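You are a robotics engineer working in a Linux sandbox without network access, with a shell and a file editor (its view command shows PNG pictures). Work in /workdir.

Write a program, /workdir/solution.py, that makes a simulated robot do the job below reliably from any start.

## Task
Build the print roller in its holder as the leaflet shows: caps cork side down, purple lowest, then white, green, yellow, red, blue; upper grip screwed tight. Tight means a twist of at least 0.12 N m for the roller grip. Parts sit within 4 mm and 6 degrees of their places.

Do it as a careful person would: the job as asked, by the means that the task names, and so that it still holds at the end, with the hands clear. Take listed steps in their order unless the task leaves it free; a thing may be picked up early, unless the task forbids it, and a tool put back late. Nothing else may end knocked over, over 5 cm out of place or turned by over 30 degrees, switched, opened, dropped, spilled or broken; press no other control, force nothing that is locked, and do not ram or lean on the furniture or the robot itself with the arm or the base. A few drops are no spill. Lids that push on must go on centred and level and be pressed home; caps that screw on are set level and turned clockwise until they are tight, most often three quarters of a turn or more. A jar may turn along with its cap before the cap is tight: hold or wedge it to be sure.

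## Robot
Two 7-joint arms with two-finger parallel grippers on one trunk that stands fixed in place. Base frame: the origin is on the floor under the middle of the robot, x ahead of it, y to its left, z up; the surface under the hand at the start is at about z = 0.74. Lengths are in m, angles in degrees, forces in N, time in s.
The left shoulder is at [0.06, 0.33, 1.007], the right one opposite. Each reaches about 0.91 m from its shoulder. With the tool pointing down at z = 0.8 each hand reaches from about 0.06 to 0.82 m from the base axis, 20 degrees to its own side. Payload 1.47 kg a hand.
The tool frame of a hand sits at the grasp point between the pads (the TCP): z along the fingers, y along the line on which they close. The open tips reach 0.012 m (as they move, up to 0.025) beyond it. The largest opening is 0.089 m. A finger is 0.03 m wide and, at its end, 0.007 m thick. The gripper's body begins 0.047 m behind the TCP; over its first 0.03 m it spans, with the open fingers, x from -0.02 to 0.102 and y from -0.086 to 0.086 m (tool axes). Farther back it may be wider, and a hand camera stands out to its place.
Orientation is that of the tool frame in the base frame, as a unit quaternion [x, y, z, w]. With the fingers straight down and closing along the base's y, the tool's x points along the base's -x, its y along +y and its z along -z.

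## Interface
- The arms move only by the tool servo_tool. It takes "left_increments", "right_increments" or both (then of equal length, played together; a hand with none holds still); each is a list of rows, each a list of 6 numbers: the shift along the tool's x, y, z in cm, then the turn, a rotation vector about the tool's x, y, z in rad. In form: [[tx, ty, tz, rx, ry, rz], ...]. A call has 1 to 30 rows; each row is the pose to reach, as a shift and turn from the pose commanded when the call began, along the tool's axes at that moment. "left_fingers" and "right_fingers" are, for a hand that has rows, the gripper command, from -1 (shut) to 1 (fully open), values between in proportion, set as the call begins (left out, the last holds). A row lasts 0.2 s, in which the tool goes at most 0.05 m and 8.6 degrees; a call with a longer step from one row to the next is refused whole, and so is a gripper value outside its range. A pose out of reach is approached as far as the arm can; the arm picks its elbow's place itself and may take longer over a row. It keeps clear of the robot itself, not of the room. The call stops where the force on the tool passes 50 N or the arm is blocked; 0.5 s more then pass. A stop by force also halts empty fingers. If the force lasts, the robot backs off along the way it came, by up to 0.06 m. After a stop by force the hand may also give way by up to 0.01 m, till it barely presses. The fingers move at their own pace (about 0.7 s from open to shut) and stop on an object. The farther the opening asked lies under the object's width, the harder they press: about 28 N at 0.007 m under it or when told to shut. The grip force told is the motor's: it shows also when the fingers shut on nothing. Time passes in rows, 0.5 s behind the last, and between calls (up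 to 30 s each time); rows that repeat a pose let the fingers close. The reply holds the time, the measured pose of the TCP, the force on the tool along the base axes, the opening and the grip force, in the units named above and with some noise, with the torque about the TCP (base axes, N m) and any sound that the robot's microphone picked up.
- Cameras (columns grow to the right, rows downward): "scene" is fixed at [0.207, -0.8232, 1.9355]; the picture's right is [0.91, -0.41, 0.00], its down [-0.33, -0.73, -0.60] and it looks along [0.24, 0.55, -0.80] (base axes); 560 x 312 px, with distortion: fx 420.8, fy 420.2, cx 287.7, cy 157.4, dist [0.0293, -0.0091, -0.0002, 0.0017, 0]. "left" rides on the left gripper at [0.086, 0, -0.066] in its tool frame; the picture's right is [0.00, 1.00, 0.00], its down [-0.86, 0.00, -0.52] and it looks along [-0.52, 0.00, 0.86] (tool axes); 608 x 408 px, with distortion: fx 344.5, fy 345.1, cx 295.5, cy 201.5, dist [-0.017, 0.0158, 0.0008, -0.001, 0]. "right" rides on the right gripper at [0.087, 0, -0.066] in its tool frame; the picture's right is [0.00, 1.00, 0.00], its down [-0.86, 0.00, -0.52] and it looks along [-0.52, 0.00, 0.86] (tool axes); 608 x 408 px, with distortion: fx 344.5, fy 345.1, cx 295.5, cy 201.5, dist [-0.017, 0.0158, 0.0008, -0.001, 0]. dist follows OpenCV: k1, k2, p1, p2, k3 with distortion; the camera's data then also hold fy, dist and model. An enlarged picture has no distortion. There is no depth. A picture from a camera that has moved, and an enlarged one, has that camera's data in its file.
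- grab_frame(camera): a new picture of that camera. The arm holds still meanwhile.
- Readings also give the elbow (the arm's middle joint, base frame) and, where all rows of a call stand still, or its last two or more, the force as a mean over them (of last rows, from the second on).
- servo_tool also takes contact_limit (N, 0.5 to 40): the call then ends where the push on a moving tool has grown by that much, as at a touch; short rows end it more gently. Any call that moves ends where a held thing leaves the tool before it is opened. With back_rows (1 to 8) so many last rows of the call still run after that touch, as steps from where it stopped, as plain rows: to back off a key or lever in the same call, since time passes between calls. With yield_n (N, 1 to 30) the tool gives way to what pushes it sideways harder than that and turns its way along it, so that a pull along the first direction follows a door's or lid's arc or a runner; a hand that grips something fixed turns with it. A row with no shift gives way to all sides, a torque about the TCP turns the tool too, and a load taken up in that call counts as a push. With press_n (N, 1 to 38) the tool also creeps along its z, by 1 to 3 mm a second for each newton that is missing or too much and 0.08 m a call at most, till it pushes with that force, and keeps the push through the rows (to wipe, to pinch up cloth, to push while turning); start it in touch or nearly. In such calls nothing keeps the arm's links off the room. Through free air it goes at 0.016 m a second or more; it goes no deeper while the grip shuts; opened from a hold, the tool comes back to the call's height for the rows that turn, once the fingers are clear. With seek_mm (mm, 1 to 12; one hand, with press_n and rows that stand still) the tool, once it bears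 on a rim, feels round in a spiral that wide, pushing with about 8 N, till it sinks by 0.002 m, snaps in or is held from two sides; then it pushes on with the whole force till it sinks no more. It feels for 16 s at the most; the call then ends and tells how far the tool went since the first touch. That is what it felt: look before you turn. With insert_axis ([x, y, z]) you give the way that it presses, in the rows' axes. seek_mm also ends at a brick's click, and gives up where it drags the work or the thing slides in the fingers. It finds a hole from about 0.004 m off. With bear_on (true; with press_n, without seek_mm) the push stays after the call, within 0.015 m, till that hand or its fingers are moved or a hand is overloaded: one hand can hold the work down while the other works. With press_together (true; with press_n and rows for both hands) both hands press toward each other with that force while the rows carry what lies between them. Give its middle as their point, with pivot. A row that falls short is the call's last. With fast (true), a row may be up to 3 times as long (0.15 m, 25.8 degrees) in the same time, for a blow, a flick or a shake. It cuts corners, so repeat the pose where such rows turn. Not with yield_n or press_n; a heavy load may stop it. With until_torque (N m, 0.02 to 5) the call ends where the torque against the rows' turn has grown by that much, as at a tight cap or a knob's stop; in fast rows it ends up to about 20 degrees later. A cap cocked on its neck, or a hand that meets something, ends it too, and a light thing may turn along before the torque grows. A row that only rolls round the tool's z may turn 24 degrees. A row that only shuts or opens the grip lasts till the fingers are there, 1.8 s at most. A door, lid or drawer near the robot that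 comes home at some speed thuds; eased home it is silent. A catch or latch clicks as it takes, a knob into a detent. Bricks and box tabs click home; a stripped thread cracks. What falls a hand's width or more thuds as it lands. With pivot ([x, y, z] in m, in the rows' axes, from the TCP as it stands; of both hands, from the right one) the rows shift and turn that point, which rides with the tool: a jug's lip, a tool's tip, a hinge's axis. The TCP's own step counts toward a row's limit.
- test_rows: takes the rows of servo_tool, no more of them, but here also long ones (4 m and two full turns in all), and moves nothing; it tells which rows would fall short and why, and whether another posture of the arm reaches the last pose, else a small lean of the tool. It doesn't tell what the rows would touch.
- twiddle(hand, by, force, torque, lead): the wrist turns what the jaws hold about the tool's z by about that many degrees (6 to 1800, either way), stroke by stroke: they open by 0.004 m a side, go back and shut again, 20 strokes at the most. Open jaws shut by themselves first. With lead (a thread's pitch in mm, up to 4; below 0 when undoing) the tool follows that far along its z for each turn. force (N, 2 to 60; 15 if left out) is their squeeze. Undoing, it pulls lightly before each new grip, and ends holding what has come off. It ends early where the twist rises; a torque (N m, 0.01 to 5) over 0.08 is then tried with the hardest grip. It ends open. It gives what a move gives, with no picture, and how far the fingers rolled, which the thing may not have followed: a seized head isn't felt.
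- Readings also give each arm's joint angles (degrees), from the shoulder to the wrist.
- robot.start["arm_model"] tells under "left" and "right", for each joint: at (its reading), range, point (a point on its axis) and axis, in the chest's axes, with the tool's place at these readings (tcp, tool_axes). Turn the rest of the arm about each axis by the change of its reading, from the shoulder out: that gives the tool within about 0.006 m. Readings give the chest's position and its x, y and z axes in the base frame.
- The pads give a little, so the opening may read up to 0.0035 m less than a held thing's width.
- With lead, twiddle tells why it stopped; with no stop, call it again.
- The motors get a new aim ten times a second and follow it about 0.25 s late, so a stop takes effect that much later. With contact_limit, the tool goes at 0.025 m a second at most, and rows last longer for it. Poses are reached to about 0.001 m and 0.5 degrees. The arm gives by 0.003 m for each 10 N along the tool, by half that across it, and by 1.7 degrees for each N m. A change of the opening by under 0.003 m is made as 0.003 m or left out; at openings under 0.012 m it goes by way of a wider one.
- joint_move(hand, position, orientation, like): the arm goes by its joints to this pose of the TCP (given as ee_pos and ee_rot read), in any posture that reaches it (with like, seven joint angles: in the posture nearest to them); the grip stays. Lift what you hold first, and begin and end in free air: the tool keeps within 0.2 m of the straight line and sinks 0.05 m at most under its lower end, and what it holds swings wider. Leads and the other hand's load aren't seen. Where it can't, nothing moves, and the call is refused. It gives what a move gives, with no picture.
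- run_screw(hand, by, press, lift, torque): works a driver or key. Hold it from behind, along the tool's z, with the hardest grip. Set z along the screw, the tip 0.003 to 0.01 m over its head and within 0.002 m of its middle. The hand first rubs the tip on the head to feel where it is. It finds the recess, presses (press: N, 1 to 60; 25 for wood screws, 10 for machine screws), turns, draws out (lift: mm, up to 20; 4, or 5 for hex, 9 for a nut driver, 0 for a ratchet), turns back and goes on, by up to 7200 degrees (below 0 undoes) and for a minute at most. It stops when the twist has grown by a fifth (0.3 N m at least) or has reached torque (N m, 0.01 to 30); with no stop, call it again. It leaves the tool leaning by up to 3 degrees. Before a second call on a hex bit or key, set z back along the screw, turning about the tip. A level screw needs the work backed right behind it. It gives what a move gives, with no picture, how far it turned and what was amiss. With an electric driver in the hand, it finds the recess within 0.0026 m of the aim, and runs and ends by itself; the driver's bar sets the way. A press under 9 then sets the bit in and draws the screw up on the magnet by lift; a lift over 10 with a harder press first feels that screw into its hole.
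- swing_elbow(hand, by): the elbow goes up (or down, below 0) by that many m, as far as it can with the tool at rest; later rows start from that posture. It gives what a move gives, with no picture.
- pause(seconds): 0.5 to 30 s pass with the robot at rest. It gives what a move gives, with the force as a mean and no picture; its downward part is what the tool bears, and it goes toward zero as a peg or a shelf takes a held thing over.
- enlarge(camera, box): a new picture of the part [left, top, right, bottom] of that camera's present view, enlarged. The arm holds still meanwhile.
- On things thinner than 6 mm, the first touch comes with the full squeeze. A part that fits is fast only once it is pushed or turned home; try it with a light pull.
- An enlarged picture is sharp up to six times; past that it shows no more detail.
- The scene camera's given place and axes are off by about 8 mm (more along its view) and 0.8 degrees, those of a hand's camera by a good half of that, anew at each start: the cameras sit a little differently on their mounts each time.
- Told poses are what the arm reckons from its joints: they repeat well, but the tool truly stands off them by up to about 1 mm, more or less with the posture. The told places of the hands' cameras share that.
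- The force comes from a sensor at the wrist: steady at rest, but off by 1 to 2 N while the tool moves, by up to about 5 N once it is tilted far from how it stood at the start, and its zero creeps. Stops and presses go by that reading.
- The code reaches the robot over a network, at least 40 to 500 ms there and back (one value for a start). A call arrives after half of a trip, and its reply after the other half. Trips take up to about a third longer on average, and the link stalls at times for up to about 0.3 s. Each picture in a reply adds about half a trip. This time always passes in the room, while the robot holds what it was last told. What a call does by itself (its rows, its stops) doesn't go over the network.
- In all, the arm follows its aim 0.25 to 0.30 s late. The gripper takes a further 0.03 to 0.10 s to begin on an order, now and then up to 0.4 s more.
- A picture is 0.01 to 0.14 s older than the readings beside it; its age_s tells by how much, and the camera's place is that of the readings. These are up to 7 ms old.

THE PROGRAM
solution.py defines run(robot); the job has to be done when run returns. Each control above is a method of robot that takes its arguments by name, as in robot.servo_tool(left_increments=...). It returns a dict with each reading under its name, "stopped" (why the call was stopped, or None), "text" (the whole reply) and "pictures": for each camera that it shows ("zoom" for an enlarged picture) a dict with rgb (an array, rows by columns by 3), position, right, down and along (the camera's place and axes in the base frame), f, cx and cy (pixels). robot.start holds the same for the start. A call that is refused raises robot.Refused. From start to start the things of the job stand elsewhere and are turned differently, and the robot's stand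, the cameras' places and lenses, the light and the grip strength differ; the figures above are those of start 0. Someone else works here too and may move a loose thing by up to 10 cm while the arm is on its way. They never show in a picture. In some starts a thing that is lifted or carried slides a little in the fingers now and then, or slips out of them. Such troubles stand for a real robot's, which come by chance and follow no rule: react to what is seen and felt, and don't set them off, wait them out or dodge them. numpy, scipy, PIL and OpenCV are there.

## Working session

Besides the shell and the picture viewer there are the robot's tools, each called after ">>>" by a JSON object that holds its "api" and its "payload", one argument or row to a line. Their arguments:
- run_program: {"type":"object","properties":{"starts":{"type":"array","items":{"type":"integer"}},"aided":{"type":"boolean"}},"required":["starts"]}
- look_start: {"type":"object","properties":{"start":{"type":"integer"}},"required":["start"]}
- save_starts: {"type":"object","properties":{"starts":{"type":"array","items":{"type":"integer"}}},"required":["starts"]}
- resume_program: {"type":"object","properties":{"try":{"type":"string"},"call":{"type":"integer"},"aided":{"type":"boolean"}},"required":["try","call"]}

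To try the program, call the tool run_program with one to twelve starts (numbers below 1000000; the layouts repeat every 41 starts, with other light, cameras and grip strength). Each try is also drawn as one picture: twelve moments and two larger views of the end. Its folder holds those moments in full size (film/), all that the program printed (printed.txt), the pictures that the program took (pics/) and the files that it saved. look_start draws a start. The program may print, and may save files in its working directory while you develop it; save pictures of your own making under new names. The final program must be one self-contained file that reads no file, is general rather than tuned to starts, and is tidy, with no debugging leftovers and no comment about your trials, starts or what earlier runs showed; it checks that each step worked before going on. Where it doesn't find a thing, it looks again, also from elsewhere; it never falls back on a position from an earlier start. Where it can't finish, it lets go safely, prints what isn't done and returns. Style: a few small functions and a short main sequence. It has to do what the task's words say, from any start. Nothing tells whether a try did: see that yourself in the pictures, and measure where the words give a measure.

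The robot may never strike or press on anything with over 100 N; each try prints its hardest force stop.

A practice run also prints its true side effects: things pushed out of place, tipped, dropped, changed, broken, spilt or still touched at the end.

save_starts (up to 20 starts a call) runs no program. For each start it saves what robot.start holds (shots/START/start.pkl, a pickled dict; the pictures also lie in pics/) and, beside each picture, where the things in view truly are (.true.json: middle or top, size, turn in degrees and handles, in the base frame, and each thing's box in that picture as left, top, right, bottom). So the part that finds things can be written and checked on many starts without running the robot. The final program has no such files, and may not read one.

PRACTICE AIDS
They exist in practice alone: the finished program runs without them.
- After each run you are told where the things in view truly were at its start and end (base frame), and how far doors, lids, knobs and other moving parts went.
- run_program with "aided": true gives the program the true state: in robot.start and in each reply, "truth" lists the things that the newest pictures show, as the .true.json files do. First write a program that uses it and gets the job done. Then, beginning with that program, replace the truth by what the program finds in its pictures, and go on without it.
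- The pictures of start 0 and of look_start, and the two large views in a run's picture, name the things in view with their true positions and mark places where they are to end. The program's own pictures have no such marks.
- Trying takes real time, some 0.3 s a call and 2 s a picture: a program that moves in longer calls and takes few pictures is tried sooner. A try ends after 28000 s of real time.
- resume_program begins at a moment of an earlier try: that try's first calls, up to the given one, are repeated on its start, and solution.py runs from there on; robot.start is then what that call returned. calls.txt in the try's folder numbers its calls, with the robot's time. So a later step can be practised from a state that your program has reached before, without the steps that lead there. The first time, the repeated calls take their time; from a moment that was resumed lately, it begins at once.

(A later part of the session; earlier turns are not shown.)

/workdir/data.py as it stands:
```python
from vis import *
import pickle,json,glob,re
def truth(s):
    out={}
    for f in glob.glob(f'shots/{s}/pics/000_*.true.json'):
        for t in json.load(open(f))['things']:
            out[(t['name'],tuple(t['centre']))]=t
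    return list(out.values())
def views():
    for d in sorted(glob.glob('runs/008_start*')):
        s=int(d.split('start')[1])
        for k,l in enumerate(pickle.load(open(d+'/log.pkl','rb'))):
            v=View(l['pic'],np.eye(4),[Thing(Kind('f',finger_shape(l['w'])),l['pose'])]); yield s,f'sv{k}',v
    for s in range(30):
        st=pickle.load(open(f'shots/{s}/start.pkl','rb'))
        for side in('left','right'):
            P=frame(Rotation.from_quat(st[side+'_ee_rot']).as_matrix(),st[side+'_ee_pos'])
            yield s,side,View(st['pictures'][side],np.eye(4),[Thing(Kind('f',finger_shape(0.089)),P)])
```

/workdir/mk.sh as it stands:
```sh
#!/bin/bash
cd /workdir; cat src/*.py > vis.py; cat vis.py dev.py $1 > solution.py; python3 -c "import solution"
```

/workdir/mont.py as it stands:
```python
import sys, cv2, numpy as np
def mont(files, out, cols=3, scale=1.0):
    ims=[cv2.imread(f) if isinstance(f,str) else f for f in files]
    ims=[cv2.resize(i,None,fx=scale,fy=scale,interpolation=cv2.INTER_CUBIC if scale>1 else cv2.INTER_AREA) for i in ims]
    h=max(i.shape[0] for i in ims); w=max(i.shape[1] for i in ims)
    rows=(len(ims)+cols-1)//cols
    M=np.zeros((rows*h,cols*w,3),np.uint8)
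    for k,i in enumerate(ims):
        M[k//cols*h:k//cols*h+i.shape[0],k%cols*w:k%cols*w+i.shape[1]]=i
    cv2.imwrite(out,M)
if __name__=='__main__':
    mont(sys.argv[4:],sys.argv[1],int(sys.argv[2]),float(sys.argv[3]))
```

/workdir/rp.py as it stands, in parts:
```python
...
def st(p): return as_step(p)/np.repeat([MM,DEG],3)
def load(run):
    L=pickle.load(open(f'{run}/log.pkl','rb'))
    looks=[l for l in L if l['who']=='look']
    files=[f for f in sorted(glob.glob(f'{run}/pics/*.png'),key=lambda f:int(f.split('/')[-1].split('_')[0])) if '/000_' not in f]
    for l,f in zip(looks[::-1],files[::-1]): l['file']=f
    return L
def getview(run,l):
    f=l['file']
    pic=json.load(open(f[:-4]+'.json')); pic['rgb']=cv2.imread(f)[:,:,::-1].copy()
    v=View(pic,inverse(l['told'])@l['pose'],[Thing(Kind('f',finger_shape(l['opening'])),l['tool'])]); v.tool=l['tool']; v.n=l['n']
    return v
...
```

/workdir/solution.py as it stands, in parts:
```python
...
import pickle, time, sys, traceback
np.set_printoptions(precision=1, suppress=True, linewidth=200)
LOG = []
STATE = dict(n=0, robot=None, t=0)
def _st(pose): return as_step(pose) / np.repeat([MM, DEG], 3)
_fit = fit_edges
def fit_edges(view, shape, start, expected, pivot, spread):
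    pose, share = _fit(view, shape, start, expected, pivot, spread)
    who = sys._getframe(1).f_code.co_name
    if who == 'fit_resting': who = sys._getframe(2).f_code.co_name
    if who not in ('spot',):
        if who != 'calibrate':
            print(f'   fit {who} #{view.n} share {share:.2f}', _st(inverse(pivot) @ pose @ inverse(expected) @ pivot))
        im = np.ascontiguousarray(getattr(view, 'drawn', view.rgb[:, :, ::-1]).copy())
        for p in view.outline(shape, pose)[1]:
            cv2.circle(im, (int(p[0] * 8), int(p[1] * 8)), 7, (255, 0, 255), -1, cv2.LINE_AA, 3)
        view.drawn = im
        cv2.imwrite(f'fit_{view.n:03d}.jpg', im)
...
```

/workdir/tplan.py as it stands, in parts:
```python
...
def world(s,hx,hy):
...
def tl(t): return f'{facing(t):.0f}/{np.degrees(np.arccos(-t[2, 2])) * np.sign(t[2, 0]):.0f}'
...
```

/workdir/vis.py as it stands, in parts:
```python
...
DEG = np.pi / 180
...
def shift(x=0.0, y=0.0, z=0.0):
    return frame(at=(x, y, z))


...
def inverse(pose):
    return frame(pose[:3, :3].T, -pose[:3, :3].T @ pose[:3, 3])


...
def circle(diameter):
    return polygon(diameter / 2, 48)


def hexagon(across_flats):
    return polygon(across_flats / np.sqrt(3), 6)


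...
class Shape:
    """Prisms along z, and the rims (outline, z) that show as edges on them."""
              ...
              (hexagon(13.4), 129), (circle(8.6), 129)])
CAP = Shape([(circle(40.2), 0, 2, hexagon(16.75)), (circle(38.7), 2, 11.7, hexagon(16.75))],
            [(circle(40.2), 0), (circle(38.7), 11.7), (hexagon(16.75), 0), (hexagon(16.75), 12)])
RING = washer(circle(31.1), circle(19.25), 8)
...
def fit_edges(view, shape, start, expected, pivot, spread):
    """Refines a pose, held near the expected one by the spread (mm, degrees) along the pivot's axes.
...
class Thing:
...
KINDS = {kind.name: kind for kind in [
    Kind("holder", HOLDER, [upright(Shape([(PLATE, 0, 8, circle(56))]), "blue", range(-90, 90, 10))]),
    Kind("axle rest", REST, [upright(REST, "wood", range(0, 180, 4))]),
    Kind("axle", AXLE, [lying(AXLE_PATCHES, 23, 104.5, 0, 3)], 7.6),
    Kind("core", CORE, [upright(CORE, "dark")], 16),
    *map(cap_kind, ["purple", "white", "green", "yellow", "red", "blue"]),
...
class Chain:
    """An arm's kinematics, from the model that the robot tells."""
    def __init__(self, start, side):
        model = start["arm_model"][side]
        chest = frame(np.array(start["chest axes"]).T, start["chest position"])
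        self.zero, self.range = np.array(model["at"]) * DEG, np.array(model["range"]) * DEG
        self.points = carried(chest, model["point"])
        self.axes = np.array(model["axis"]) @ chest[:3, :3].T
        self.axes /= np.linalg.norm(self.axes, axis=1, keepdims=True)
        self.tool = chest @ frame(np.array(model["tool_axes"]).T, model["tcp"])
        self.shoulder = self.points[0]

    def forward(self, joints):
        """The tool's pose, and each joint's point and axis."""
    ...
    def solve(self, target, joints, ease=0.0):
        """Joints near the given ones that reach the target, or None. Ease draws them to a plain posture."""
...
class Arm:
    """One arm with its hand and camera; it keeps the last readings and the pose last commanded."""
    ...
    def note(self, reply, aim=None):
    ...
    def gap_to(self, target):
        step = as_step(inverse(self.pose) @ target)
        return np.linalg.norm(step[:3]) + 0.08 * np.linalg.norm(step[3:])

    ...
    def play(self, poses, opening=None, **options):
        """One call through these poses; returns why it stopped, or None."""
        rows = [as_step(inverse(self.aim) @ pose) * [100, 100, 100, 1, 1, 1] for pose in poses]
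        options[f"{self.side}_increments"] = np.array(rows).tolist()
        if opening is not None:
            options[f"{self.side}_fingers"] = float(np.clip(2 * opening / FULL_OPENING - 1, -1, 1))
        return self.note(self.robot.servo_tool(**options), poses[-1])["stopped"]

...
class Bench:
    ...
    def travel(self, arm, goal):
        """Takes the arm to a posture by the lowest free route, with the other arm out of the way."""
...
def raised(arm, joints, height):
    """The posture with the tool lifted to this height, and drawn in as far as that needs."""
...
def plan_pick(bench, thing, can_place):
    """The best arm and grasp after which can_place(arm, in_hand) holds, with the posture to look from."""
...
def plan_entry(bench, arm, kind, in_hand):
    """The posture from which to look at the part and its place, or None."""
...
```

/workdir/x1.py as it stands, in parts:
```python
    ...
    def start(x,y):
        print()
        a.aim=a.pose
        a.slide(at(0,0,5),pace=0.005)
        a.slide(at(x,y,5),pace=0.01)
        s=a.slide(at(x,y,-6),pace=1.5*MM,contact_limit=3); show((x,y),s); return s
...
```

>>> {"api": "run_program", "payload": {
  "starts": [0,1,2,3],
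  "aided": true
}}

```text
start 0: the program ran to its end; ended at 388 s after 216 calls; force stops 0; side effects: none; picture: runs/015_start0/film.png
truly, at the start (base frame, m): roller axle middle [0.689, 0.174, 0.763], turned -172.0 degrees; roller core middle [0.74, -0.429, 0.804], turned -24.0 degrees; violet print cap middle [0.608, -0.146, 0.746], turned 178.0 degrees; cork ring middle [0.585, -0.209, 0.744], turned -7.0 degrees; white print cap middle [0.528, 0.395, 0.746], turned -57.0 degrees; cork ring middle [0.702, 0.414, 0.744], turned 147.0 degrees; green print cap middle [0.711, -0.215, 0.746], turned 104.0 degrees; cork ring middle [0.801, -0.308, 0.744], turned 147.0 degrees; yellow print cap middle [0.514, 0.152, 0.746], turned -117.0 degrees; cork ring middle [0.48, 0.249, 0.744], turned 12.0 degrees; red print cap middle [0.68, 0.29, 0.746], turned 93.0 degrees; cork ring middle [0.807, -0.41, 0.744], turned -110.0 degrees; blue print cap middle [0.537, -0.362, 0.746], turned 179.0 degrees; end disc middle [0.751, -0.023, 0.744], turned -7.0 degrees; roller grip middle [0.614, -0.44, 0.751], turned -76.0 degrees; axle rest middle [0.669, 0.171, 0.749], turned -82.0 degrees
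truly, at the end (base frame, m): roller axle middle [0.639, 0.005, 0.853], turned -30.0 degrees; roller core middle [0.639, 0.005, 0.882], turned 30.0 degrees; violet print cap middle [0.639, 0.005, 0.832], turned -149.0 degrees; white print cap middle [0.639, 0.006, 0.852], turned -90.0 degrees; cork ring middle [0.702, 0.414, 0.744], turned 147.0 degrees; green print cap middle [0.639, 0.005, 0.872], turned 90.0 degrees; cork ring middle [0.639, 0.006, 0.882], turned -173.0 degrees; yellow print cap middle [0.514, 0.152, 0.746], turned -117.0 degrees; cork ring middle [0.639, 0.005, 0.862], turned -2.0 degrees; red print cap middle [0.68, 0.29, 0.746], turned 93.0 degrees; cork ring middle [0.807, -0.41, 0.744], turned -110.0 degrees; blue print cap middle [0.537, -0.362, 0.746], turned 179.0 degrees; end disc middle [0.751, -0.023, 0.744], turned -7.0 degrees; roller grip middle [0.614, -0.44, 0.751], turned -76.0 degrees; axle rest middle [0.669, 0.171, 0.749], turned -82.0 degrees; roller leaflet middle [0.925, 0.071, 0.873], turned -90.0 degrees
 -0.9 -0.3 -0.3 -0.1  0.5]
seated [166-168] t=308 cpu=0.1 ('cork ring', True)
plan_pick [168-168] t=308 cpu=0.1 ('green cap', ('right', 'az 15 lean 40', array([ -0.4,  30.9,   9.3, 121.9,  -5.2, -12.1,  -3.6])))
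   fit pick #172 share 0.52 [ 0.   0.2  0.1 -0.   0.  -2.3]
pick [168-176] t=323 cpu=0.2 (array([ 710.9, -214.1,  745.8]), 'opening 40.9')
   fit see_held #179 share 0.90 [ 2.  -0.3 -0.6 -0.1 -2.1 -0.1]
   fit see_base #179 share 0.83 [ 0.5  0.2  0.1 -0.3  0.1  0.3]
line_up [176-183] t=331 cpu=0.2 ('az 1 lean 42', array([ 30.6,  17.8,   3.8, 104.3, -49.3,  30.6,  70.8]), array([-0.4,  0.3,  0.6,  0.1, -0. ,  0.2]))
lower [183-185] t=339 cpu=0.0 (True, array([-0.6,  0. ,  3.4]))
   fit seated #189 share 0.93 [ 0.1 -0.7 -0.9  0.1 -0.4 -0.3]
seated [187-189] t=344 cpu=0.1 ('green cap', True)
plan_pick [189-189] t=344 cpu=0.1 ('cork ring', ('right', 'az -0 lean 40', array([  4.4,  41.3,  -2.9, 101.8,  -0.9,  -3. ,   3.8])))
   fit pick #192 share 0.85 [ 0.2 -0.1  0.5 -0.   0.   0.1]
pick [189-196] t=357 cpu=0.1 (array([ 801.1, -307.4,  744.3]), 'opening 30.8')
   fit see_held #198 share 0.95 [ 0.7 -0.2 -0.4  0.  -0.6  0.3]
   fit see_base #198 share 0.79 [ 0.4  0.5  0.1 -0.4 -0.1  0.3]
line_up [196-206] t=368 cpu=0.2 ('az 40 lean 40', array([ 20.6,  15.7,  10.2, 111. ,  17.5,  14.4, -26.8]), array([ 0.7, -0. , -0.1,  0.3,  0.1,  0. ]))
lower [206-208] t=375 cpu=0.0 (True, array([1. , 0.2, 0.3]))
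   fit seated #212 share 0.98 [ 0.  -0.2  0.   0.2  0.3  1. ]
seated [210-212] t=381 cpu=0.1 ('cork ring', True)
plan_pick [212-212] t=381 cpu=0.1 ('yellow cap', ('left', 'az -15 lean 40', array([ 28.4,  10.8,   1.4, 157.5,  20.3, -28.9,  -6.7])))
   fit pick #216 share 0.35 [-0.1 -0.1  0.1  0.   0.  -2.2]
pick [212-216] RAISED Trouble('the yellow cap is not where it was')
cent call last):
  File "solution.py", line 1242, in run
    try: _run(Spy(robot))
         ~~~~^^^^^^^^^^^^
  File "solution.py", line 1170, in run
    add_part(bench, name)
    ~~~~~~~~^^^^^^^^^^^^^
  File "solution.py", line 1153, in add_part
    arm = take(bench, sorted(things, key=lambda thing: np.linalg.norm(thing.middle - bench.built[0].middle)))
  File "solution.py", line 1140, in take
    pick(bench, thing, *way)
    ~~~~^^^^^^^^^^^^^^^^^^^^
  File "solution.py", line 1220, in g
    try: r = f(*a, **k)
             ~^^^^^^^^^
  File "solution.py", line 917, in pick
    raise Trouble(f"the {thing.kind.name} is not where it was")
<run_path>.Trouble: the yellow cap is not where it was

start 1: the program ran to its end; ended at 267 s after 129 calls; force stops 0; side effects: roll cap2 is still touched; picture: runs/015_start1/film.png
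truly, at the start (base frame, m): roller axle middle [0.621, 0.208, 0.763], turned -176.0 degrees; roller core middle [0.508, -0.223, 0.804], turned 17.0 degrees; violet print cap middle [0.489, -0.372, 0.746], turned 13.0 degrees; cork ring middle [0.708, 0.017, 0.744], turned 104.0 degrees; white print cap middle [0.565, 0.29, 0.746], turned -165.0 degrees; cork ring middle [0.754, 0.389, 0.744], turned 171.0 degrees; green print cap middle [0.734, -0.197, 0.746], turned -101.0 degrees; cork ring middle [0.743, -0.114, 0.744], turned 143.0 degrees; yellow print cap middle [0.498, 0.127, 0.746], turned 134.0 degrees; cork ring middle [0.737, 0.283, 0.744], turned 42.0 degrees; red print cap middle [0.691, 0.099, 0.746], turned -165.0 degrees; cork ring middle [0.61, -0.092, 0.744], turned 49.0 degrees; blue print cap middle [0.523, -0.043, 0.746], turned -113.0 degrees; end disc middle [0.646, 0.393, 0.744], turned 13.0 degrees; roller grip middle [0.647, -0.169, 0.751], turned -27.0 degrees; axle rest middle [0.601, 0.207, 0.749], turned -86.0 degrees
truly, at the end (base frame, m): roller axle middle [0.589, 0.055, 0.853], turned -30.0 degrees; roller core middle [0.589, 0.056, 0.882], turned 90.0 degrees; violet print cap middle [0.589, 0.056, 0.832], turned 29.0 degrees; cork ring middle [0.589, 0.056, 0.842], turned 108.0 degrees; white print cap middle [0.564, 0.289, 0.796], turned -166.0 degrees; cork ring middle [0.754, 0.389, 0.744], turned 171.0 degrees; green print cap middle [0.734, -0.197, 0.746], turned -101.0 degrees; cork ring middle [0.743, -0.114, 0.744], turned 143.0 degrees; yellow print cap middle [0.498, 0.127, 0.746], turned 134.0 degrees; cork ring middle [0.737, 0.283, 0.744], turned 42.0 degrees; red print cap middle [0.691, 0.099, 0.746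], turned -165.0 degrees; cork ring middle [0.61, -0.092, 0.744], turned 49.0 degrees; blue print cap middle [0.523, -0.043, 0.746], turned -113.0 degrees; end disc middle [0.646, 0.393, 0.744], turned 13.0 degrees; roller grip middle [0.647, -0.169, 0.751], turned -27.0 degrees; axle rest middle [0.601, 0.207, 0.749], turned -86.0 degrees

plan_pick [81-81] t=173 cpu=0.1 ('purple cap', ('right', 'az -0 lean 40', array([  -3.7,   -1.2,    0.1,  147.2,  158.4,    6.4, -161.3])))
   fit pick #84 share 0.35 [ 0.1  0.2  0.1 -0.  -0.   2.6]
pick [81-88] t=189 cpu=0.2 (array([ 489.7, -372.9,  745.9]), 'opening 41.2')
   fit see_held #90 share 0.89 [ 1.7 -0.1 -1.1 -0.2 -2.1 -0.1]
   fit see_base #90 share 0.90 [ 0.5 -0.3 -0.   0.2  0.   0.1]
line_up [88-94] t=200 cpu=0.2 ('az 18 lean 42', array([ 36. ,  13.6,   0.2, 112.6, -42.4,  17.6,  55.2]), array([ 0.3,  0.3, -0.1,  0.1, -0.1,  0. ]))
lower [94-96] t=208 cpu=0.0 (True, array([-0.1,  0.6, -0.5]))
   fit seated #100 share 0.89 [ 1.2 -0.7  0.4 -0.  -0.   5. ]
seated [98-100] t=214 cpu=0.1 ('purple cap', True)
plan_pick [100-100] t=214 cpu=0.1 ('cork ring', ('right', 'az 30 lean 40', array([ 24.5,  40.4,   3.4, 103.4,  -2.6,  -3.7,  -1. ])))
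   fit pick #105 share 0.78 [-0.2  0.1  0.5 -0.  -0.   0. ]
pick [100-109] t=230 cpu=0.2 (array([708.9,  16.5, 744.4]), 'opening 29.9')
   fit see_held #112 share 0.99 [ 0.5 -0.  -0.3 -0.  -0.7 -0. ]
   fit see_base #112 share 0.84 [ 0.6 -0.2  0.   0.4  0.2 -0.1]
line_up [109-114] t=236 cpu=0.2 ('az 33 lean 41', array([ 30.4,  13. ,   5.2, 116. , -11.2,  10.6,  12.3]), array([-0.1, -0.4, -0.1, -0.2, -0.2,  0.2]))
lower [114-116] t=244 cpu=0.0 (True, array([-0.4,  0.3, -0.9]))
   fit seated #120 share 0.98 [ 0.6  0.3  0.5 -0.3 -0.2  1.1]
seated [118-120] t=250 cpu=0.1 ('cork ring', True)
plan_pick [120-120] t=250 cpu=0.1 ('white cap', ('left', 'az -0 lean 40', array([ 10.8,  12.8,  -0.7, 154.1,  14.1, -27.2,  -4.7])))
   fit pick #124 share 0.51 [-0.1 -0.1  0.1  0.   0.  -1.7]
pick [120-128] t=266 cpu=0.2 (array([564.8, 289.9, 745.7]), 'opening 41.2')
line_up [128-128] RAISED Refused('it found no way there; nothing moved')
  bench.travel(arm, joints)
    ~~~~~~~~~~~~^^^^^^^^^^^^^
  File "solution.py", line 739, in travel
    stopped = arm.swing(stop)
  File "solution.py", line 665, in swing
    reply = self.robot.joint_move(hand=self.side, position=target[:3, 3].tolist(), like=(joints / DEG).tolist(),
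                                  orientation=Rotation.from_matrix(target[:3, :3]).as_quat().tolist())
  File "solution.py", line 1208, in call
    r = f(**kw); STATE['n'] += 1
           ~~~~~~~~~~~~^^
Refused: it found no way there; nothing moved

start 2: the program ran to its end; ended at 569 s after 345 calls; force stops 0; side effects: none; picture: runs/015_start2/film.png
truly, at the start (base frame, m): roller axle middle [0.695, 0.264, 0.763], turned -161.0 degrees; roller core middle [0.642, -0.072, 0.804], turned -36.0 degrees; violet print cap middle [0.788, -0.152, 0.746], turned -120.0 degrees; cork ring middle [0.685, 0.013, 0.744], turned 27.0 degrees; white print cap middle [0.897, 0.491, 0.746], turned 9.0 degrees; cork ring middle [0.438, 0.184, 0.744], turned -40.0 degrees; green print cap middle [0.661, -0.211, 0.746], turned -150.0 degrees; cork ring middle [0.555, -0.008, 0.744], turned -143.0 degrees; yellow print cap middle [0.77, 0.37, 0.746], turned 118.0 degrees; cork ring middle [0.443, 0.305, 0.744], turned 131.0 degrees; red print cap middle [0.487, 0.065, 0.746], turned -138.0 degrees; cork ring middle [0.739, -0.232, 0.744], turned 59.0 degrees; blue print cap middle [0.765, 0.051, 0.746], turned 28.0 degrees; end disc middle [0.625, 0.4, 0.744], turned -115.0 degrees; roller grip middle [0.762, 0.154, 0.751], turned -70.0 degrees; violet bottle cap middle [0.581, -0.484, 0.746], turned -21.0 degrees
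truly, at the end (base frame, m): roller axle middle [0.639, 0.105, 0.853], turned -30.0 degrees; roller core middle [0.639, 0.105, 0.882], turned 30.0 degrees; violet print cap middle [0.639, 0.105, 0.832], turned -90.0 degrees; cork ring middle [0.639, 0.106, 0.842], turned -7.0 degrees; white print cap middle [0.64, 0.106, 0.852], turned -30.0 degrees; cork ring middle [0.639, 0.106, 0.881], turned -60.0 degrees; green print cap middle [0.639, 0.106, 0.871], turned -150.0 degrees; cork ring middle [0.64, 0.105, 0.862], turned -133.0 degrees; yellow print cap middle [0.64, 0.106, 0.891], turned 90.0 degrees; cork ring middle [0.639, 0.105, 0.901], turned 115.0 degrees; red print cap middle [0.639, 0.106, 0.911], turned -150.0 degrees; blue print cap middle [0.64, 0.105, 0.931], turned 30.0 degrees; end disc middle [0.64, 0.105, 0.941], turned -150.0 degrees; roller grip middle [0.762, 0.154, 0.751], turned -70.0 degrees; axle rest middle [0.676, 0.257, 0.749], turned -71.0 degrees; roller leaflet middle [0.944, 0.124, 0.873], turned -90.0 degrees
 ])))
   fit pick #323 share 0.85 [-0.1  0.   0.  -0.   0.   2.9]
pick [319-327] t=534 cpu=0.2 (array([626.3, 400.9, 744. ]), 'opening 35.6')
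   fit see_held #329 share 0.97 [ 0.1 -0.6 -0.9  0.2 -0.2 -0.2]
   fit see_base #329 share 0.82 [ 0.2 -0.2  0.   0.2  0.1  0.1]
line_up [327-331] t=539 cpu=0.2 ('az -35 lean 40', array([ 12.4,   7.6,   9.2, 120.3,  31. ,  14.9, -41.3]), array([-0.1,  0.1, -0.5,  0.1,  0.1,  0.1]))
lower [331-333] t=543 cpu=0.0 (True, array([ 1.3,  0. , -1.2]))
   fit seated #337 share 0.96 [ 0.5 -0.  -1.4 -0.2  0.1 -0.6]
seated [335-337] t=548 cpu=0.1 ('end disc', True)
   fit find_hole #339 share 0.98 [-0.   0.2  0.3 -0.2 -0.   0.2]
   fit find_hole #339 share 1.00 [ 0.  0.  0.  0. -0.  0.]
find_hole [337-339] t=552 cpu=0.1 -70.27929081066465
plan_pick [339-339] t=552 cpu=0.1 ('upper grip', None)
plan_pick [339-339] t=552 cpu=2.9 ('upper grip', None)
plan_pick [339-339] t=552 cpu=1.4 ('upper grip', None)
   fit find_hole #341 share 0.98 [ 0.1  0.1  0.2 -0.1  0.  -0. ]
   fit find_hole #341 share 1.00 [ 0.  0.  0.  0. -0.  0.]
find_hole [339-341] t=558 cpu=0.1 -70.28525109862412
plan_pick [341-341] t=558 cpu=0.1 ('upper grip', None)
plan_pick [341-341] t=558 cpu=2.8 ('upper grip', None)
plan_pick [341-341] t=558 cpu=1.3 ('upper grip', None)
   fit find_hole #343 share 0.97 [-0.3  0.1  0.1  0.   0.   0. ]
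   fit find_hole #343 share 1.00 [-0.  0.  0.  0. -0.  0.]
find_hole [341-343] t=563 cpu=0.1 -70.2851227574534
plan_pick [343-343] t=563 cpu=0.1 ('upper grip', None)
plan_pick [343-343] t=563 cpu=2.9 ('upper grip', None)
plan_pick [343-343] t=563 cpu=1.4 ('upper grip', None)
   fit find_hole #345 share 0.98 [-0. -0.  0.  0.  0.  0.]
   fit find_hole #345 share 1.00 [ 0.  0.  0.  0. -0.  0.]
find_hole [343-345] t=569 cpu=0.1 -70.27368790186465
plan_pick [345-345] t=569 cpu=0.1 ('upper grip', None)
plan_pick [345-345] t=569 cpu=2.8 ('upper grip', None)
plan_pick [345-345] t=569 cpu=1.4 ('upper grip', None)
Traceback (most recent call last):
  File "solution.py", line 1242, in run
    try: _run(Spy(robot))
         ~~~~^^^^^^^^^^^^
  File "solution.py", line 1170, in run
    add_part(bench, name)
    ~~~~~~~~^^^^^^^^^^^^^
  File "solution.py", line 1153, in add_part
    arm = take(bench, sorted(things, key=lambda thing: np.linalg.norm(thing.middle - bench.built[0].middle)))
  File "solution.py", line 1148, in take
    raise Trouble(f"the hands have no way to the {kind.name}")
<run_path>.Trouble: the hands have no way to the upper grip

start 3: the program ran to its end; ended at 183 s after 86 calls; force stops 0; side effects: none; picture: runs/015_start3/film.png
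truly, at the start (base frame, m): roller axle middle [0.565, 0.143, 0.763], turned -169.0 degrees; roller core middle [0.635, -0.456, 0.804], turned -96.0 degrees; violet print cap middle [0.582, -0.191, 0.746], turned -120.0 degrees; cork ring middle [0.751, 0.011, 0.744], turned 23.0 degrees; white print cap middle [0.773, 0.289, 0.746], turned 31.0 degrees; cork ring middle [0.624, 0.289, 0.744], turned -159.0 degrees; green print cap middle [0.499, -0.169, 0.746], turned 95.0 degrees; cork ring middle [0.638, -0.39, 0.744], turned 99.0 degrees; yellow print cap middle [0.493, 0.01, 0.746], turned -131.0 degrees; cork ring middle [0.462, 0.279, 0.744], turned -24.0 degrees; red print cap middle [0.698, 0.241, 0.746], turned -130.0 degrees; cork ring middle [0.71, -0.119, 0.744], turned 29.0 degrees; blue print cap middle [0.66, 0.046, 0.746], turned 15.0 degrees; end disc middle [0.87, 0.284, 0.744], turned 143.0 degrees; roller grip middle [0.518, -0.288, 0.751], turned -122.0 degrees; axle rest middle [0.545, 0.139, 0.749], turned -79.0 degrees
truly, at the end (base frame, m): roller axle middle [0.589, -0.045, 0.853], turned -30.0 degrees; roller core middle [0.589, -0.045, 0.882], turned -90.0 degrees; violet print cap middle [0.619, -0.264, 0.746], turned -123.0 degrees; cork ring middle [0.751, 0.011, 0.744], turned 23.0 degrees; white print cap middle [0.773, 0.289, 0.746], turned 31.0 degrees; cork ring middle [0.624, 0.289, 0.744], turned -159.0 degrees; green print cap middle [0.499, -0.169, 0.746], turned 95.0 degrees; cork ring middle [0.638, -0.39, 0.744], turned 99.0 degrees; yellow print cap middle [0.493, 0.01, 0.746], turned -131.0 degrees; cork ring middle [0.462, 0.279, 0.744], turned -24.0 degrees; red print cap middle [0.698, 0.241, 0.746], turned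 -130.0 degrees; cork ring middle [0.71, -0.119, 0.744], turned 29.0 degrees; blue print cap middle [0.66, 0.046, 0.746], turned 15.0 degrees; end disc middle [0.87, 0.284, 0.744], turned 143.0 degrees; roller grip middle [0.518, -0.288, 0.751], turned -122.0 degrees; roller leaflet middle [0.897, -0.066, 0.873], turned -91.0 degrees
0.750,0.013|0.82) cork r(0.639,-0.389|0.80) end di(0.870,0.284|0.53) upper (0.518,-0.287|0.85) foot [ 750. -500.] [790.   0.] wall 0.520
plan_pick [41-41] t=79 cpu=0.0 ('axle', ('left', 'az 11 lean -15', array([15.1, 28.3,  3.9, 99.8,  6.2, 65.2, 26.7])))
   fit pick #45 share 0.87 [ 0.5  0.2  0.2  0.   0.2 -0.2]
pick [41-49] t=109 cpu=0.1 (array([564.1, 142.4, 762.3]), 'opening 7.9')
   fit see_held #53 share 0.66 [-0.7  1.  -0.3 -0.1 -0.3  0. ]
   fit see_base #53 share 0.88 [-1.1 -0.6 -0.1  0.  -0.  -0.2]
line_up [49-55] t=119 cpu=0.2 ('az -30 lean 76', array([ 32.8,  39.2,   7.9, 128.5,  11. , -63.9,  -7.2]), array([ 0.2,  0.4, -0.1, -0.1, -0.3, -0.1]))
lower [55-57] t=124 cpu=0.0 (True, array([ 2.5, -2.2, -6.4]))
   fit seated #61 share 0.96 [ 0.2 -0.4  1.   0.2  0.1  0.2]
seated [59-61] t=130 cpu=0.1 ('axle', True)
plan_pick [61-61] t=130 cpu=0.0 ('core', ('right', 'az -2 lean 30', array([-11.5,   5.6,  -1.2, 130.2,  20.9,  15.6, -29.5])))
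   fit pick #65 share 1.00 [-0.1 -0.2  0.3 -0.   0.   1.5]
pick [61-69] t=146 cpu=0.2 (array([ 635.6, -455.2,  804.9]), 'opening 16.1')
   fit see_held #71 share 0.98 [ 0.5  0.2 -0.5  0.2 -0.1  0. ]
   fit see_base #71 share 0.70 [ 0.3 -0.4  0.1 -0.2  0.1 -0. ]
line_up [69-73] t=153 cpu=0.1 ('az 0 lean 30', array([ 22.9,   2.8,  11.3, 104. , -22.3,  49.7,  44.4]), array([ 0.3,  0.4, -0.3,  0. ,  0.1, -0.1]))
lower [73-75] t=163 cpu=0.0 (True, array([ 1.1, -0.3,  0.6]))
   fit seated #79 share 0.97 [ 0.9  0.2  0.1  0.1 -0.1  0.4]
seated [77-79] t=169 cpu=0.1 ('core', True)
plan_pick [79-79] t=169 cpu=0.1 ('purple cap', ('right', 'az 15 lean 40', array([ 13.2,  16.2,   2.4, 148.2,   2.1, -24.4,  -1.9])))
   fit pick #82 share 0.55 [ 0.3  0.1  0.1 -0.  -0.  -0.3]
pick [79-86] RAISED Trouble('the purple cap is not in the fingers')
~~~^^^^^^^^^^^^
  File "solution.py", line 1170, in run
    add_part(bench, name)
    ~~~~~~~~^^^^^^^^^^^^^
  File "solution.py", line 1153, in add_part
    arm = take(bench, sorted(things, key=lambda thing: np.linalg.norm(thing.middle - bench.built[0].middle)))
  File "solution.py", line 1140, in take
    pick(bench, thing, *way)
    ~~~~^^^^^^^^^^^^^^^^^^^^
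  File "solution.py", line 1220, in g
    try: r = f(*a, **k)
             ~^^^^^^^^^
  File "solution.py", line 928, in pick
    check_hold(arm)
    ~~~~~~~~~~^^^^^
  File "solution.py", line 933, in check_hold
    raise Trouble(f"the {arm.held.kind.name} is not in the fingers")
<run_path>.Trouble: the purple cap is not in the fingers
```

```bash
cd /workdir && python3 mont.py v/a.png 2 0.9 runs/015_start0/fit_216.jpg runs/015_start0/fit_172.jpg runs/015_start1/fit_084.jpg runs/015_start3/fit_082.jpg; grep -h "fit pick" -A1 runs/015_start2/printed.txt | cut -c1-120 | head -60; grep -n "!" runs/015_start*/printed.txt | cut -c1-200
```

```text
   fit pick #45 share 0.86 [ 0.5  0.4  0.2 -0.1  0.2 -0.1]
pick [41-49] t=92 cpu=0.1 (array([695.6, 263.9, 762.8]), 'opening 8.0')
--
   fit pick #73 share 0.84 [-0.5  0.5  0.2 -0.  -0.   0.4]
pick [69-77] t=136 cpu=0.2 (array([641.9, -71.8, 804.7]), 'opening 16.0')
--
   fit pick #100 share 0.45 [-0.1  0.1  0.1 -0.  -0.  -0.3]
pick [97-104] t=180 cpu=0.2 (array([ 788.7, -151.6,  745.8]), 'opening 41.2')
--
   fit pick #126 share 0.76 [ 0.2 -0.1  0.5  0.  -0.   0. ]
pick [122-130] t=219 cpu=0.2 (array([684.8,  13.9, 744.3]), 'opening 30.8')
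--
   fit pick #145 share 0.58 [ 0.2  0.   0.1  0.  -0.  -2. ]
pick [141-149] t=251 cpu=0.2 (array([898.5, 491.8, 745.8]), 'opening 41.2')
--
   fit pick #163 share 0.77 [ 0.  -0.3  0.4 -0.  -0.   0.1]
pick [159-167] t=284 cpu=0.1 (array([554.7,  -7.3, 744.2]), 'opening 30.8')
--
   fit pick #183 share 0.44 [ 0.2  0.   0.1 -0.  -0.  -0.7]
pick [180-187] t=314 cpu=0.2 (array([ 661.2, -210.2,  745.7]), 'opening 41.2')
--
   fit pick #201 share 0.93 [-0.2  0.2  0.3  0.  -0.   0. ]
pick [197-205] t=345 cpu=0.2 (array([439.5, 184.5, 744.4]), 'opening 30.4')
--
   fit pick #218 share 0.47 [ 0.  -0.1  0.1  0.  -0.  -2.2]
pick [215-222] t=374 cpu=0.2 (array([771.3, 370.3, 745.7]), 'opening 41.6')
--
   fit pick #239 share 0.95 [-0.2 -0.   0.3  0.  -0.  -0.1]
pick [236-243] t=407 cpu=0.2 (array([444.2, 305.7, 744.3]), 'opening 30.0')
--
   fit pick #256 share 0.58 [0.  0.2 0.1 0.  0.  1.8]
pick [253-260] t=435 cpu=0.2 (array([488.2,  65.5, 746.1]), 'opening 41.2')
--
   fit pick #284 share 0.84 [ 0.   0.2  0.5 -0.  -0.   0. ]
pick [280-288] t=475 cpu=0.2 (array([ 739.1, -230.8,  744.4]), 'opening 30.0')
--
   fit pick #302 share 0.48 [ 0.  -0.2  0.1  0.  -0.  -2.2]
pick [298-306] t=502 cpu=0.2 (array([765.2,  51.3, 745.8]), 'opening 41.6')
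--
   fit pick #323 share 0.85 [-0.1  0.   0.  -0.   0.   2.9]
pick [319-327] t=534 cpu=0.2 (array([626.3, 400.9, 744. ]), 'opening 35.6')
runs/015_start0/printed.txt:19:  ! 74 servo_tool stopped in row 13 (right hand): the force on the tool changed by as much as was asked; the []
runs/015_start1/printed.txt:19:  ! 74 servo_tool stopped in row 11 (right hand): the force on the tool changed by as much as was asked; the []
runs/015_start2/printed.txt:19:  ! 90 servo_tool stopped in row 12 (right hand): the force on the tool changed by as much as was asked; the []
```

View /workdir/v/a.png

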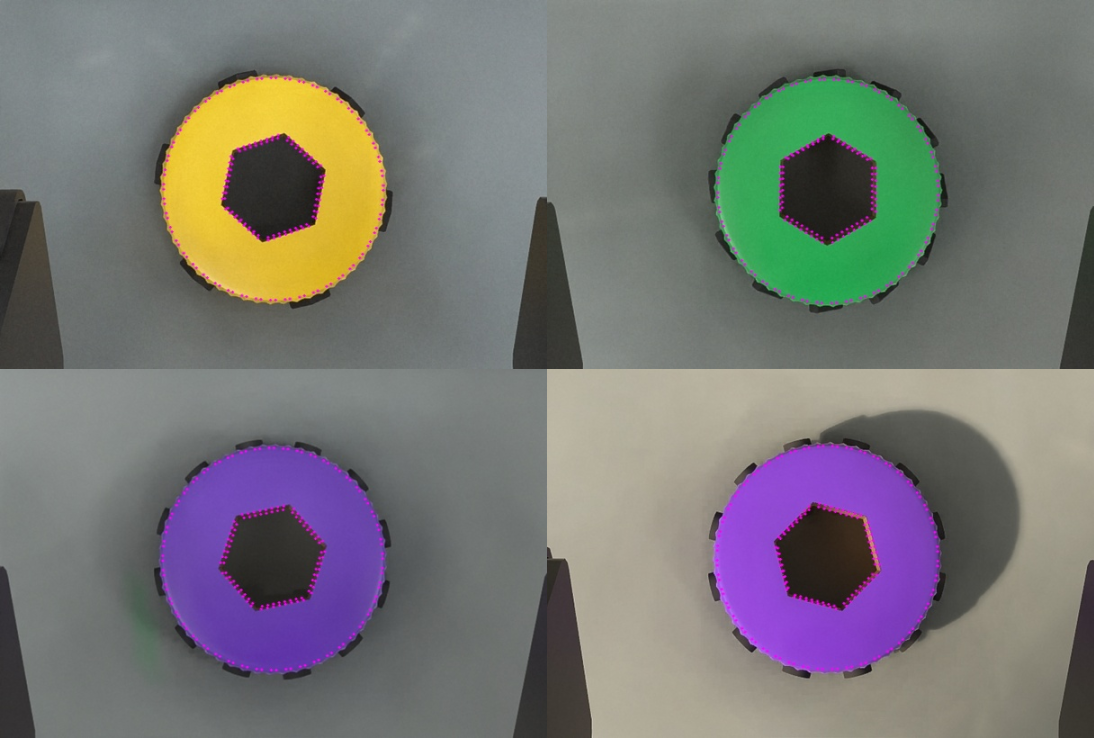

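```bash
cd /workdir && cat rp.py; tail -8 runs/015_start1/calls.txt | cut -c1-400; sed -n 1,22p runs/015_start1/printed.txt | cut -c1-220; awk '{print}' runs/015_start2/calls.txt | sed -n 41,75p | cut -c1-150
```

```text
from vis import *
import pickle,json,glob,sys
from mont import mont
np.set_printoptions(precision=2,suppress=True,linewidth=200)
def st(p): return as_step(p)/np.repeat([MM,DEG],3)
def load(run):
    L=pickle.load(open(f'{run}/log.pkl','rb'))
    looks=[l for l in L if l['who']=='look']
    files=[f for f in sorted(glob.glob(f'{run}/pics/*.png'),key=lambda f:int(f.split('/')[-1].split('_')[0])) if '/000_' not in f]
    for l,f in zip(looks[::-1],files[::-1]): l['file']=f
    return L
def getview(run,l):
    f=l['file']
    pic=json.load(open(f[:-4]+'.json')); pic['rgb']=cv2.imread(f)[:,:,::-1].copy()
    v=View(pic,inverse(l['told'])@l['pose'],[Thing(Kind('f',finger_shape(l['opening'])),l['tool'])]); v.tool=l['tool']; v.n=l['n']
    return v
def draw(view,*sp,k=1):
    im=cv2.resize(view.rgb[:,:,::-1],None,fx=k,fy=k,interpolation=cv2.INTER_CUBIC)
    for shape,pose in sp:
        for p in view.outline(shape,pose)[1]: cv2.circle(im,(int(round(((p[0]+.5)*k-.5)*8)),int(round(((p[1]+.5)*k-.5)*8))),7,(255,0,255),-1,cv2.LINE_AA,3)
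    return im
121 253.8 s joint_move
122 256.6 s joint_move
123 258.2 s servo_tool
124 258.6 s enlarge
125 260.1 s servo_tool
126 262.6 s servo_tool
127 264.0 s servo_tool
128 266.0 s servo_tool
calibrate [2-14] t=30 cpu=1.6 (array([ 1. , -0.8,  2.1,  0.4,  0.3, -0.3]), array([ 0.2, -1. ,  0.1, -0. ,  0.1,  0. ]), array([589.6,  54.7, 739.2,   0. ,   0. ,   0.1]))
calibrate [14-27] t=53 cpu=1.5 (array([-0.2,  1.6,  8.5, -0.2, -0.2, -0.6]), array([-0.1, -0.3, -0.8, -0.1,  0. ,  0. ]), array([589.8,  54.8, 740. ,   0. ,   0. ,   0. ]))
Bench.survey [27-41] t=76 cpu=15.1 axle r(0.596,0.206|0.67) axle(0.620,0.208|0.65) core(0.508,-0.223|0.65) purple(0.490,-0.373|0.84) white (0.566,0.289|0.87) green (0.735,-0.197|0.86) yellow(0.499,0.126|0.82) red ca(0.69
plan_pick [41-41] t=76 cpu=0.0 ('axle', ('left', 'az 4 lean -15', array([ 9.6, 36.2,  2.2, 86.6,  2.8, 71.7, 14.2])))
   fit pick #45 share 0.91 [ 0.7  0.   0.1 -0.   0.1 -0.2]
pick [41-49] t=107 cpu=0.1 (array([621.6, 207.9, 762.7]), 'opening 8.0')
   fit see_held #53 share 0.82 [ 0.2  0.6 -0.9 -0.   1.6  0.2]
   fit see_base #53 share 0.98 [-1.2  1.3 -0.1  0.   0.   0. ]
line_up [49-55] t=116 cpu=0.2 ('az -30 lean 73', array([ 17.5,  33.4,   9. , 140.2,  -3. , -66.4,  -4.9]), array([ 0.2,  0.3, -0.3,  0.2, -0. ,  0.1]))
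lower [55-57] t=121 cpu=0.0 (True, array([ 0.2, -1.8,  1.2]))
   fit seated #61 share 0.90 [ 0.  -0.2 -0.2  0.2 -0.   0.2]
seated [59-61] t=129 cpu=0.1 ('axle', True)
plan_pick [61-61] t=129 cpu=0.0 ('core', ('right', 'az -11 lean 30', array([  7.2, -17. ,  10.3, 152. , -32.1,  21.2,  56.8])))
   fit pick #65 share 0.96 [ 0.2  0.1  0.3 -0.  -0.1 -8.6]
pick [61-69] t=145 cpu=0.2 (array([ 508.1, -223.4,  804.8]), 'opening 16.1')
   fit see_held #71 share 0.94 [ 0.5  0.  -0.7  0.1 -0.2 -0.5]
   fit see_base #71 share 0.46 [ 0.2  0.1 -0.   0.2  0.1  0. ]
line_up [69-73] t=151 cpu=0.1 ('az 60 lean 30', array([ 20.5,  13. ,  12.6,  92.5,  14.8,  49. , -34.8]), array([-0.5, -0.1,  0.3,  0.1, -0.2,  0.2]))
  ! 74 servo_tool stopped in row 11 (right hand): the force on the tool changed by as much as was asked; the []
Arm.rock [74-75] t=159 cpu=0.0 
lower [73-77] t=166 cpu=0.0 (True, array([-0.1, -1.4, -0.2]))
   fit seated #81 share 0.96 [ 1.1 -0.7  1.  -0.3 -0.2  6. ]
41 65.8 s grab_frame
42 81.2 s joint_move
43 83.9 s joint_move
44 85.6 s servo_tool
45 85.7 s enlarge
46 86.8 s servo_tool
47 89.2 s servo_tool
48 90.6 s servo_tool
49 92.4 s servo_tool
50 93.7 s joint_move
51 97.6 s joint_move
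52 98.8 s joint_move
53 98.9 s enlarge
54 100.1 s servo_tool
55 101.2 s servo_tool
56 102.0 s servo_tool
57 103.0 s servo_tool
58 103.9 s servo_tool
59 104.9 s servo_tool
60 105.8 s servo_tool
61 106.8 s servo_tool
62 107.7 s servo_tool
63 108.7 s servo_tool
64 111.1 s servo_tool
65 113.0 s servo_tool
66 114.2 s servo_tool
67 116.3 s servo_tool
68 120.9 s joint_move
69 121.0 s enlarge
70 125.6 s joint_move
71 127.7 s joint_move
72 129.1 s servo_tool
73 129.2 s enlarge
74 130.4 s servo_tool
75 132.7 s servo_tool
```

```bash
cd /workdir && cat > t4.py <<'E'
from tplan import *
from rp import load,st
np.set_printoptions(precision=1,suppress=True,linewidth=200)
L=load('runs/015_start1'); l=[l for l in L if l['who']=='look'][-1]
b=world(1,.5898,.0548)
b.built=[Thing(KINDS[n],p) for n,p in l['built']]
b.loose=[t for t in b.loose if t.kind.name not in('axle','core','purple cap')]
th=[t for t in b.loose if t.kind.name=='white cap'][0]
f=[x for x in L if x['who']=='pick'][-1]; th.pose=f['pose']
way=plan_pick(b,th,lambda arm,ih:plan_entry(b,arm,th.kind,ih) is not None)
a,tool,q=way; print(a.side,tl(tool),q/DEG)
a.joints=a.chain.solve(shift(z=.05)@tool,q); print(a.joints/DEG)
a.held=th; a.in_hand=inverse(tool)@th.pose; b.loose.remove(th); a.opening=.041
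g=plan_entry(b,a,th.kind,a.in_hand); print(g/DEG, tl(a.chain.forward(g)[0]))
def swing(j): print('swing',j/DEG,a.chain.forward(j)[0][:3,3]*1000)
a.swing=swing; b.travel(a,g)
E
python3 t4.py
cat > t5.py <<'E'
import vis
from rp import *
def cap(d1,z1,low=True):
    return Shape([(circle(40.2), 0, 2, hexagon(16.75)), (circle(d1), 2, z1, hexagon(16.75))],
            [(circle(40.2), 0), (circle(d1), z1), (hexagon(16.75), 12)]+[(hexagon(16.75), 0)]*low)
V=[cap(38.7,11.7),cap(39.3,11.4),cap(39.6,11.2),cap(39.9,10.8),cap(39.3,11.4,False)]
res={}
for run in sorted(glob.glob('runs/015_*')):
    L=load(run); looks={l['n']:l for l in L if l['who']=='look'}
    for f in L:
        if f.get('shape')=='CAP':
            v=getview(run,looks[f['n']])
            if f['who']=='seated': v.screens+=[Thing(KINDS[n],p) for n,p in looks[f['n']]['built'][1:]]
            r=[fit_edges(v,s,f['pose'],f['expected'],f['pivot'],f['spread']) for s in V]
            res.setdefault(f['who'],[]).append([x[1] for x in r]+[np.linalg.norm(st(inverse(r[0][0])@x[0])[:2]) for x in r[1:]])
for k,v in res.items(): print(k,np.min(v,0),np.mean(v,0),np.max(v,0),sep='\n')
E
python3 t5.py
```

```text
left -0/40 [ 10.6  12.7  -0.6 154.4  13.8 -27.3  -4.6]
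[ 10.   15.9  -0.8 150.4  13.  -26.5  -4.4]
[ 15.9   1.3   5.5 124.   40.3  22.5 -56.5] -45/40
swing [ 15.9   1.3   5.5 124.   40.3  22.5 -56.5] [ 597.1  103.4 1000.7]
pick
[0.35 0.64 0.75 0.75 0.78 0.01 0.01 0.01 0.01]
[0.48 0.77 0.86 0.86 0.87 0.04 0.02 0.02 0.04]
[0.58 0.89 0.94 0.94 0.95 0.12 0.05 0.06 0.1 ]
see_held
[0.89 0.92 0.88 0.88 0.91 0.12 0.2  0.27 0.09]
[0.92 0.98 0.98 0.98 0.97 0.21 0.3  0.36 0.22]
[0.97 1.   1.   1.   1.   0.3  0.4  0.49 0.37]
seated
[0.73 0.75 0.76 0.8  0.75 0.01 0.06 0.03 0.01]
[0.86 0.86 0.81 0.86 0.86 0.1  0.15 0.13 0.1 ]
[0.93 0.93 0.86 0.92 0.92 0.27 0.28 0.28 0.26]
```

```bash
cd /workdir && sed -i 's/CAP = Shape(\[(circle(40.2), 0, 2, hexagon(16.75)), (circle(38.7), 2, 11.7, hexagon(16.75))\],/CAP = Shape([(circle(40.2), 0, 2, hexagon(16.75)), (circle(39.4), 2, 11.6, hexagon(16.75))],/; s/\[(circle(40.2), 0), (circle(38.7), 11.7), (hexagon(16.75), 0)/[(circle(40.2), 0), (circle(39.4), 11.3), (hexagon(16.75), 0)/' src/b_shape.py && grep -n -A1 "^CAP" src/b_shape.py && ./mk.sh && python3 - <<'E'
import pickle
st=pickle.load(open('/workdir/shots/1/start.pkl','rb'))
m={k:st[k] for k in('arm_model','chest axes','chest position')}
open('/workdir/x1.py','w').write('''
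np.set_printoptions(precision=1, suppress=True, linewidth=200)
M=%r
def run(robot):
    print(list(robot.start.keys()))
    a=Arm.__new__(Arm); a.robot=robot; a.side='left'; a.note(robot.start); a.chain=Chain(M,'left')
    print(a.joints/DEG, robot.start['right_joint angles'], robot.start['right_ee_pos'])
    g=np.array([15.9,1.3,5.5,124.,40.3,22.5,-56.5])*DEG
    def tr(name,j):
        try: a.swing(j); print(name,'ok',a.joints/DEG); return True
        except robot.Refused as e: print(name,e)
    j0=a.joints.copy()
    for name,j in (('goal',g),('goal+3',raised(a,g,1.03)),('up',raised(a,j0,0.86)),('up2',raised(a,j0,0.93)),('mid',(j0+g)/2)):
        if tr(name,j): break
    tr('goal',g)
''' % eval(repr(m),{'array':lambda x:x}))
E
cat vis.py x1.py > solution.py
```

```text
112:CAP = Shape([(circle(40.2), 0, 2, hexagon(16.75)), (circle(39.4), 2, 11.6, hexagon(16.75))],
113-            [(circle(40.2), 0), (circle(39.4), 11.3), (hexagon(16.75), 0), (hexagon(16.75), 12)])
```

>>> {"api": "resume_program", "payload": {
  "try": "015_start1",
  "call": 128,
  "aided": true
}}

```text
start 1: the program ran to its end; ended at 268 s after 4 calls; force stops 0; side effects: roll cap2 is still touched; picture: runs/016_start1/film.png
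truly, at the start (base frame, m): roller axle middle [0.621, 0.208, 0.763], turned -176.0 degrees; roller core middle [0.508, -0.223, 0.804], turned 17.0 degrees; violet print cap middle [0.489, -0.372, 0.746], turned 13.0 degrees; cork ring middle [0.708, 0.017, 0.744], turned 104.0 degrees; white print cap middle [0.565, 0.29, 0.746], turned -165.0 degrees; cork ring middle [0.754, 0.389, 0.744], turned 171.0 degrees; green print cap middle [0.734, -0.197, 0.746], turned -101.0 degrees; cork ring middle [0.743, -0.114, 0.744], turned 143.0 degrees; yellow print cap middle [0.498, 0.127, 0.746], turned 134.0 degrees; cork ring middle [0.737, 0.283, 0.744], turned 42.0 degrees; red print cap middle [0.691, 0.099, 0.746], turned -165.0 degrees; cork ring middle [0.61, -0.092, 0.744], turned 49.0 degrees; blue print cap middle [0.523, -0.043, 0.746], turned -113.0 degrees; end disc middle [0.646, 0.393, 0.744], turned 13.0 degrees; roller grip middle [0.647, -0.169, 0.751], turned -27.0 degrees; axle rest middle [0.601, 0.207, 0.749], turned -86.0 degrees
truly, at the end (base frame, m): roller axle middle [0.589, 0.055, 0.853], turned -30.0 degrees; roller core middle [0.589, 0.056, 0.882], turned 90.0 degrees; violet print cap middle [0.589, 0.056, 0.832], turned 29.0 degrees; cork ring middle [0.589, 0.056, 0.842], turned 108.0 degrees; white print cap middle [0.563, 0.289, 0.836], turned -166.0 degrees; cork ring middle [0.754, 0.389, 0.744], turned 171.0 degrees; green print cap middle [0.734, -0.197, 0.746], turned -101.0 degrees; cork ring middle [0.743, -0.114, 0.744], turned 143.0 degrees; yellow print cap middle [0.498, 0.127, 0.746], turned 134.0 degrees; cork ring middle [0.737, 0.283, 0.744], turned 42.0 degrees; red print cap middle [0.691, 0.099, 0.746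], turned -165.0 degrees; cork ring middle [0.61, -0.092, 0.744], turned 49.0 degrees; blue print cap middle [0.523, -0.043, 0.746], turned -113.0 degrees; end disc middle [0.646, 0.393, 0.744], turned 13.0 degrees; roller grip middle [0.647, -0.169, 0.751], turned -27.0 degrees; axle rest middle [0.601, 0.207, 0.749], turned -86.0 degrees
['stopped', 'text', 'time_s', 'left_ee_pos', 'left_ee_rot', 'left_ft_force', 'left_moment', 'left_opening', 'left_gripper_force', 'left_joint angles', 'left_elbow', 'right_ee_pos', 'right_ee_rot', 'right_ft_force', 'right_moment', 'right_opening', 'right_gripper_force', 'right_joint angles', 'right_elbow', "left joints allow a turn about the tool's z of", 'chest position', 'chest axes', 'truth', 'pictures', 'arm_model']
[ 10.6  15.8  -1.7 150.5  11.8 -26.2  -3.3] [3.0, -41.9, 0.0, 135.9, 0.1, 65.9, -0.2] [0.4061, -0.3117, 1.1074]
goal it found no way there; nothing moved
goal+3 it found no way there; nothing moved
up ok [ 16.4   7.3  -5.8 150.7  19.9 -18.  -10.3]
goal it found no way there; nothing moved
```

```bash
cd /workdir && cat > x1.py <<'E'

np.set_printoptions(precision=1, suppress=True, linewidth=200)
def run(robot):
    a=Arm(robot,'left')
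    g=np.array([15.9,1.3,5.5,124.,40.3,22.5,-56.5])*DEG
    T=a.chain.forward(g)[0]
    def tr(name,j):
        try: a.swing(j); print(name,'ok',j/DEG,a.joints/DEG); return True
        except robot.Refused as e: print(name,j/DEG,e)
    j0=a.joints.copy()
    def rows(goal):
        first=a.joints.copy(); n=int(abs(goal-first).max()/(4*DEG))+1
        poses=[a.chain.forward(first+(goal-first)*(k+1)/n)[0] for k in range(n)]
        t=robot.pause(seconds=0.5)['time_s']
        print(a.play(poses), n, a.joints/DEG, a.gap_to(poses[-1])*1000, robot.pause(seconds=0.5)['time_s']-t)
    rows(g); tr('here',g); tr('back',j0)
    for d in ([.03,0,0],[-.03,0,0],[0,.03,0],[0,0,.08],[0,0.08,0]):
        if tr(str(d),a.chain.solve(shift(*d)@T,g)): tr('back',j0)
    tr('mid',(g+j0)/2); tr('goal',g)
E
cat vis.py x1.py > solution.py
```

```text
(no output)
```

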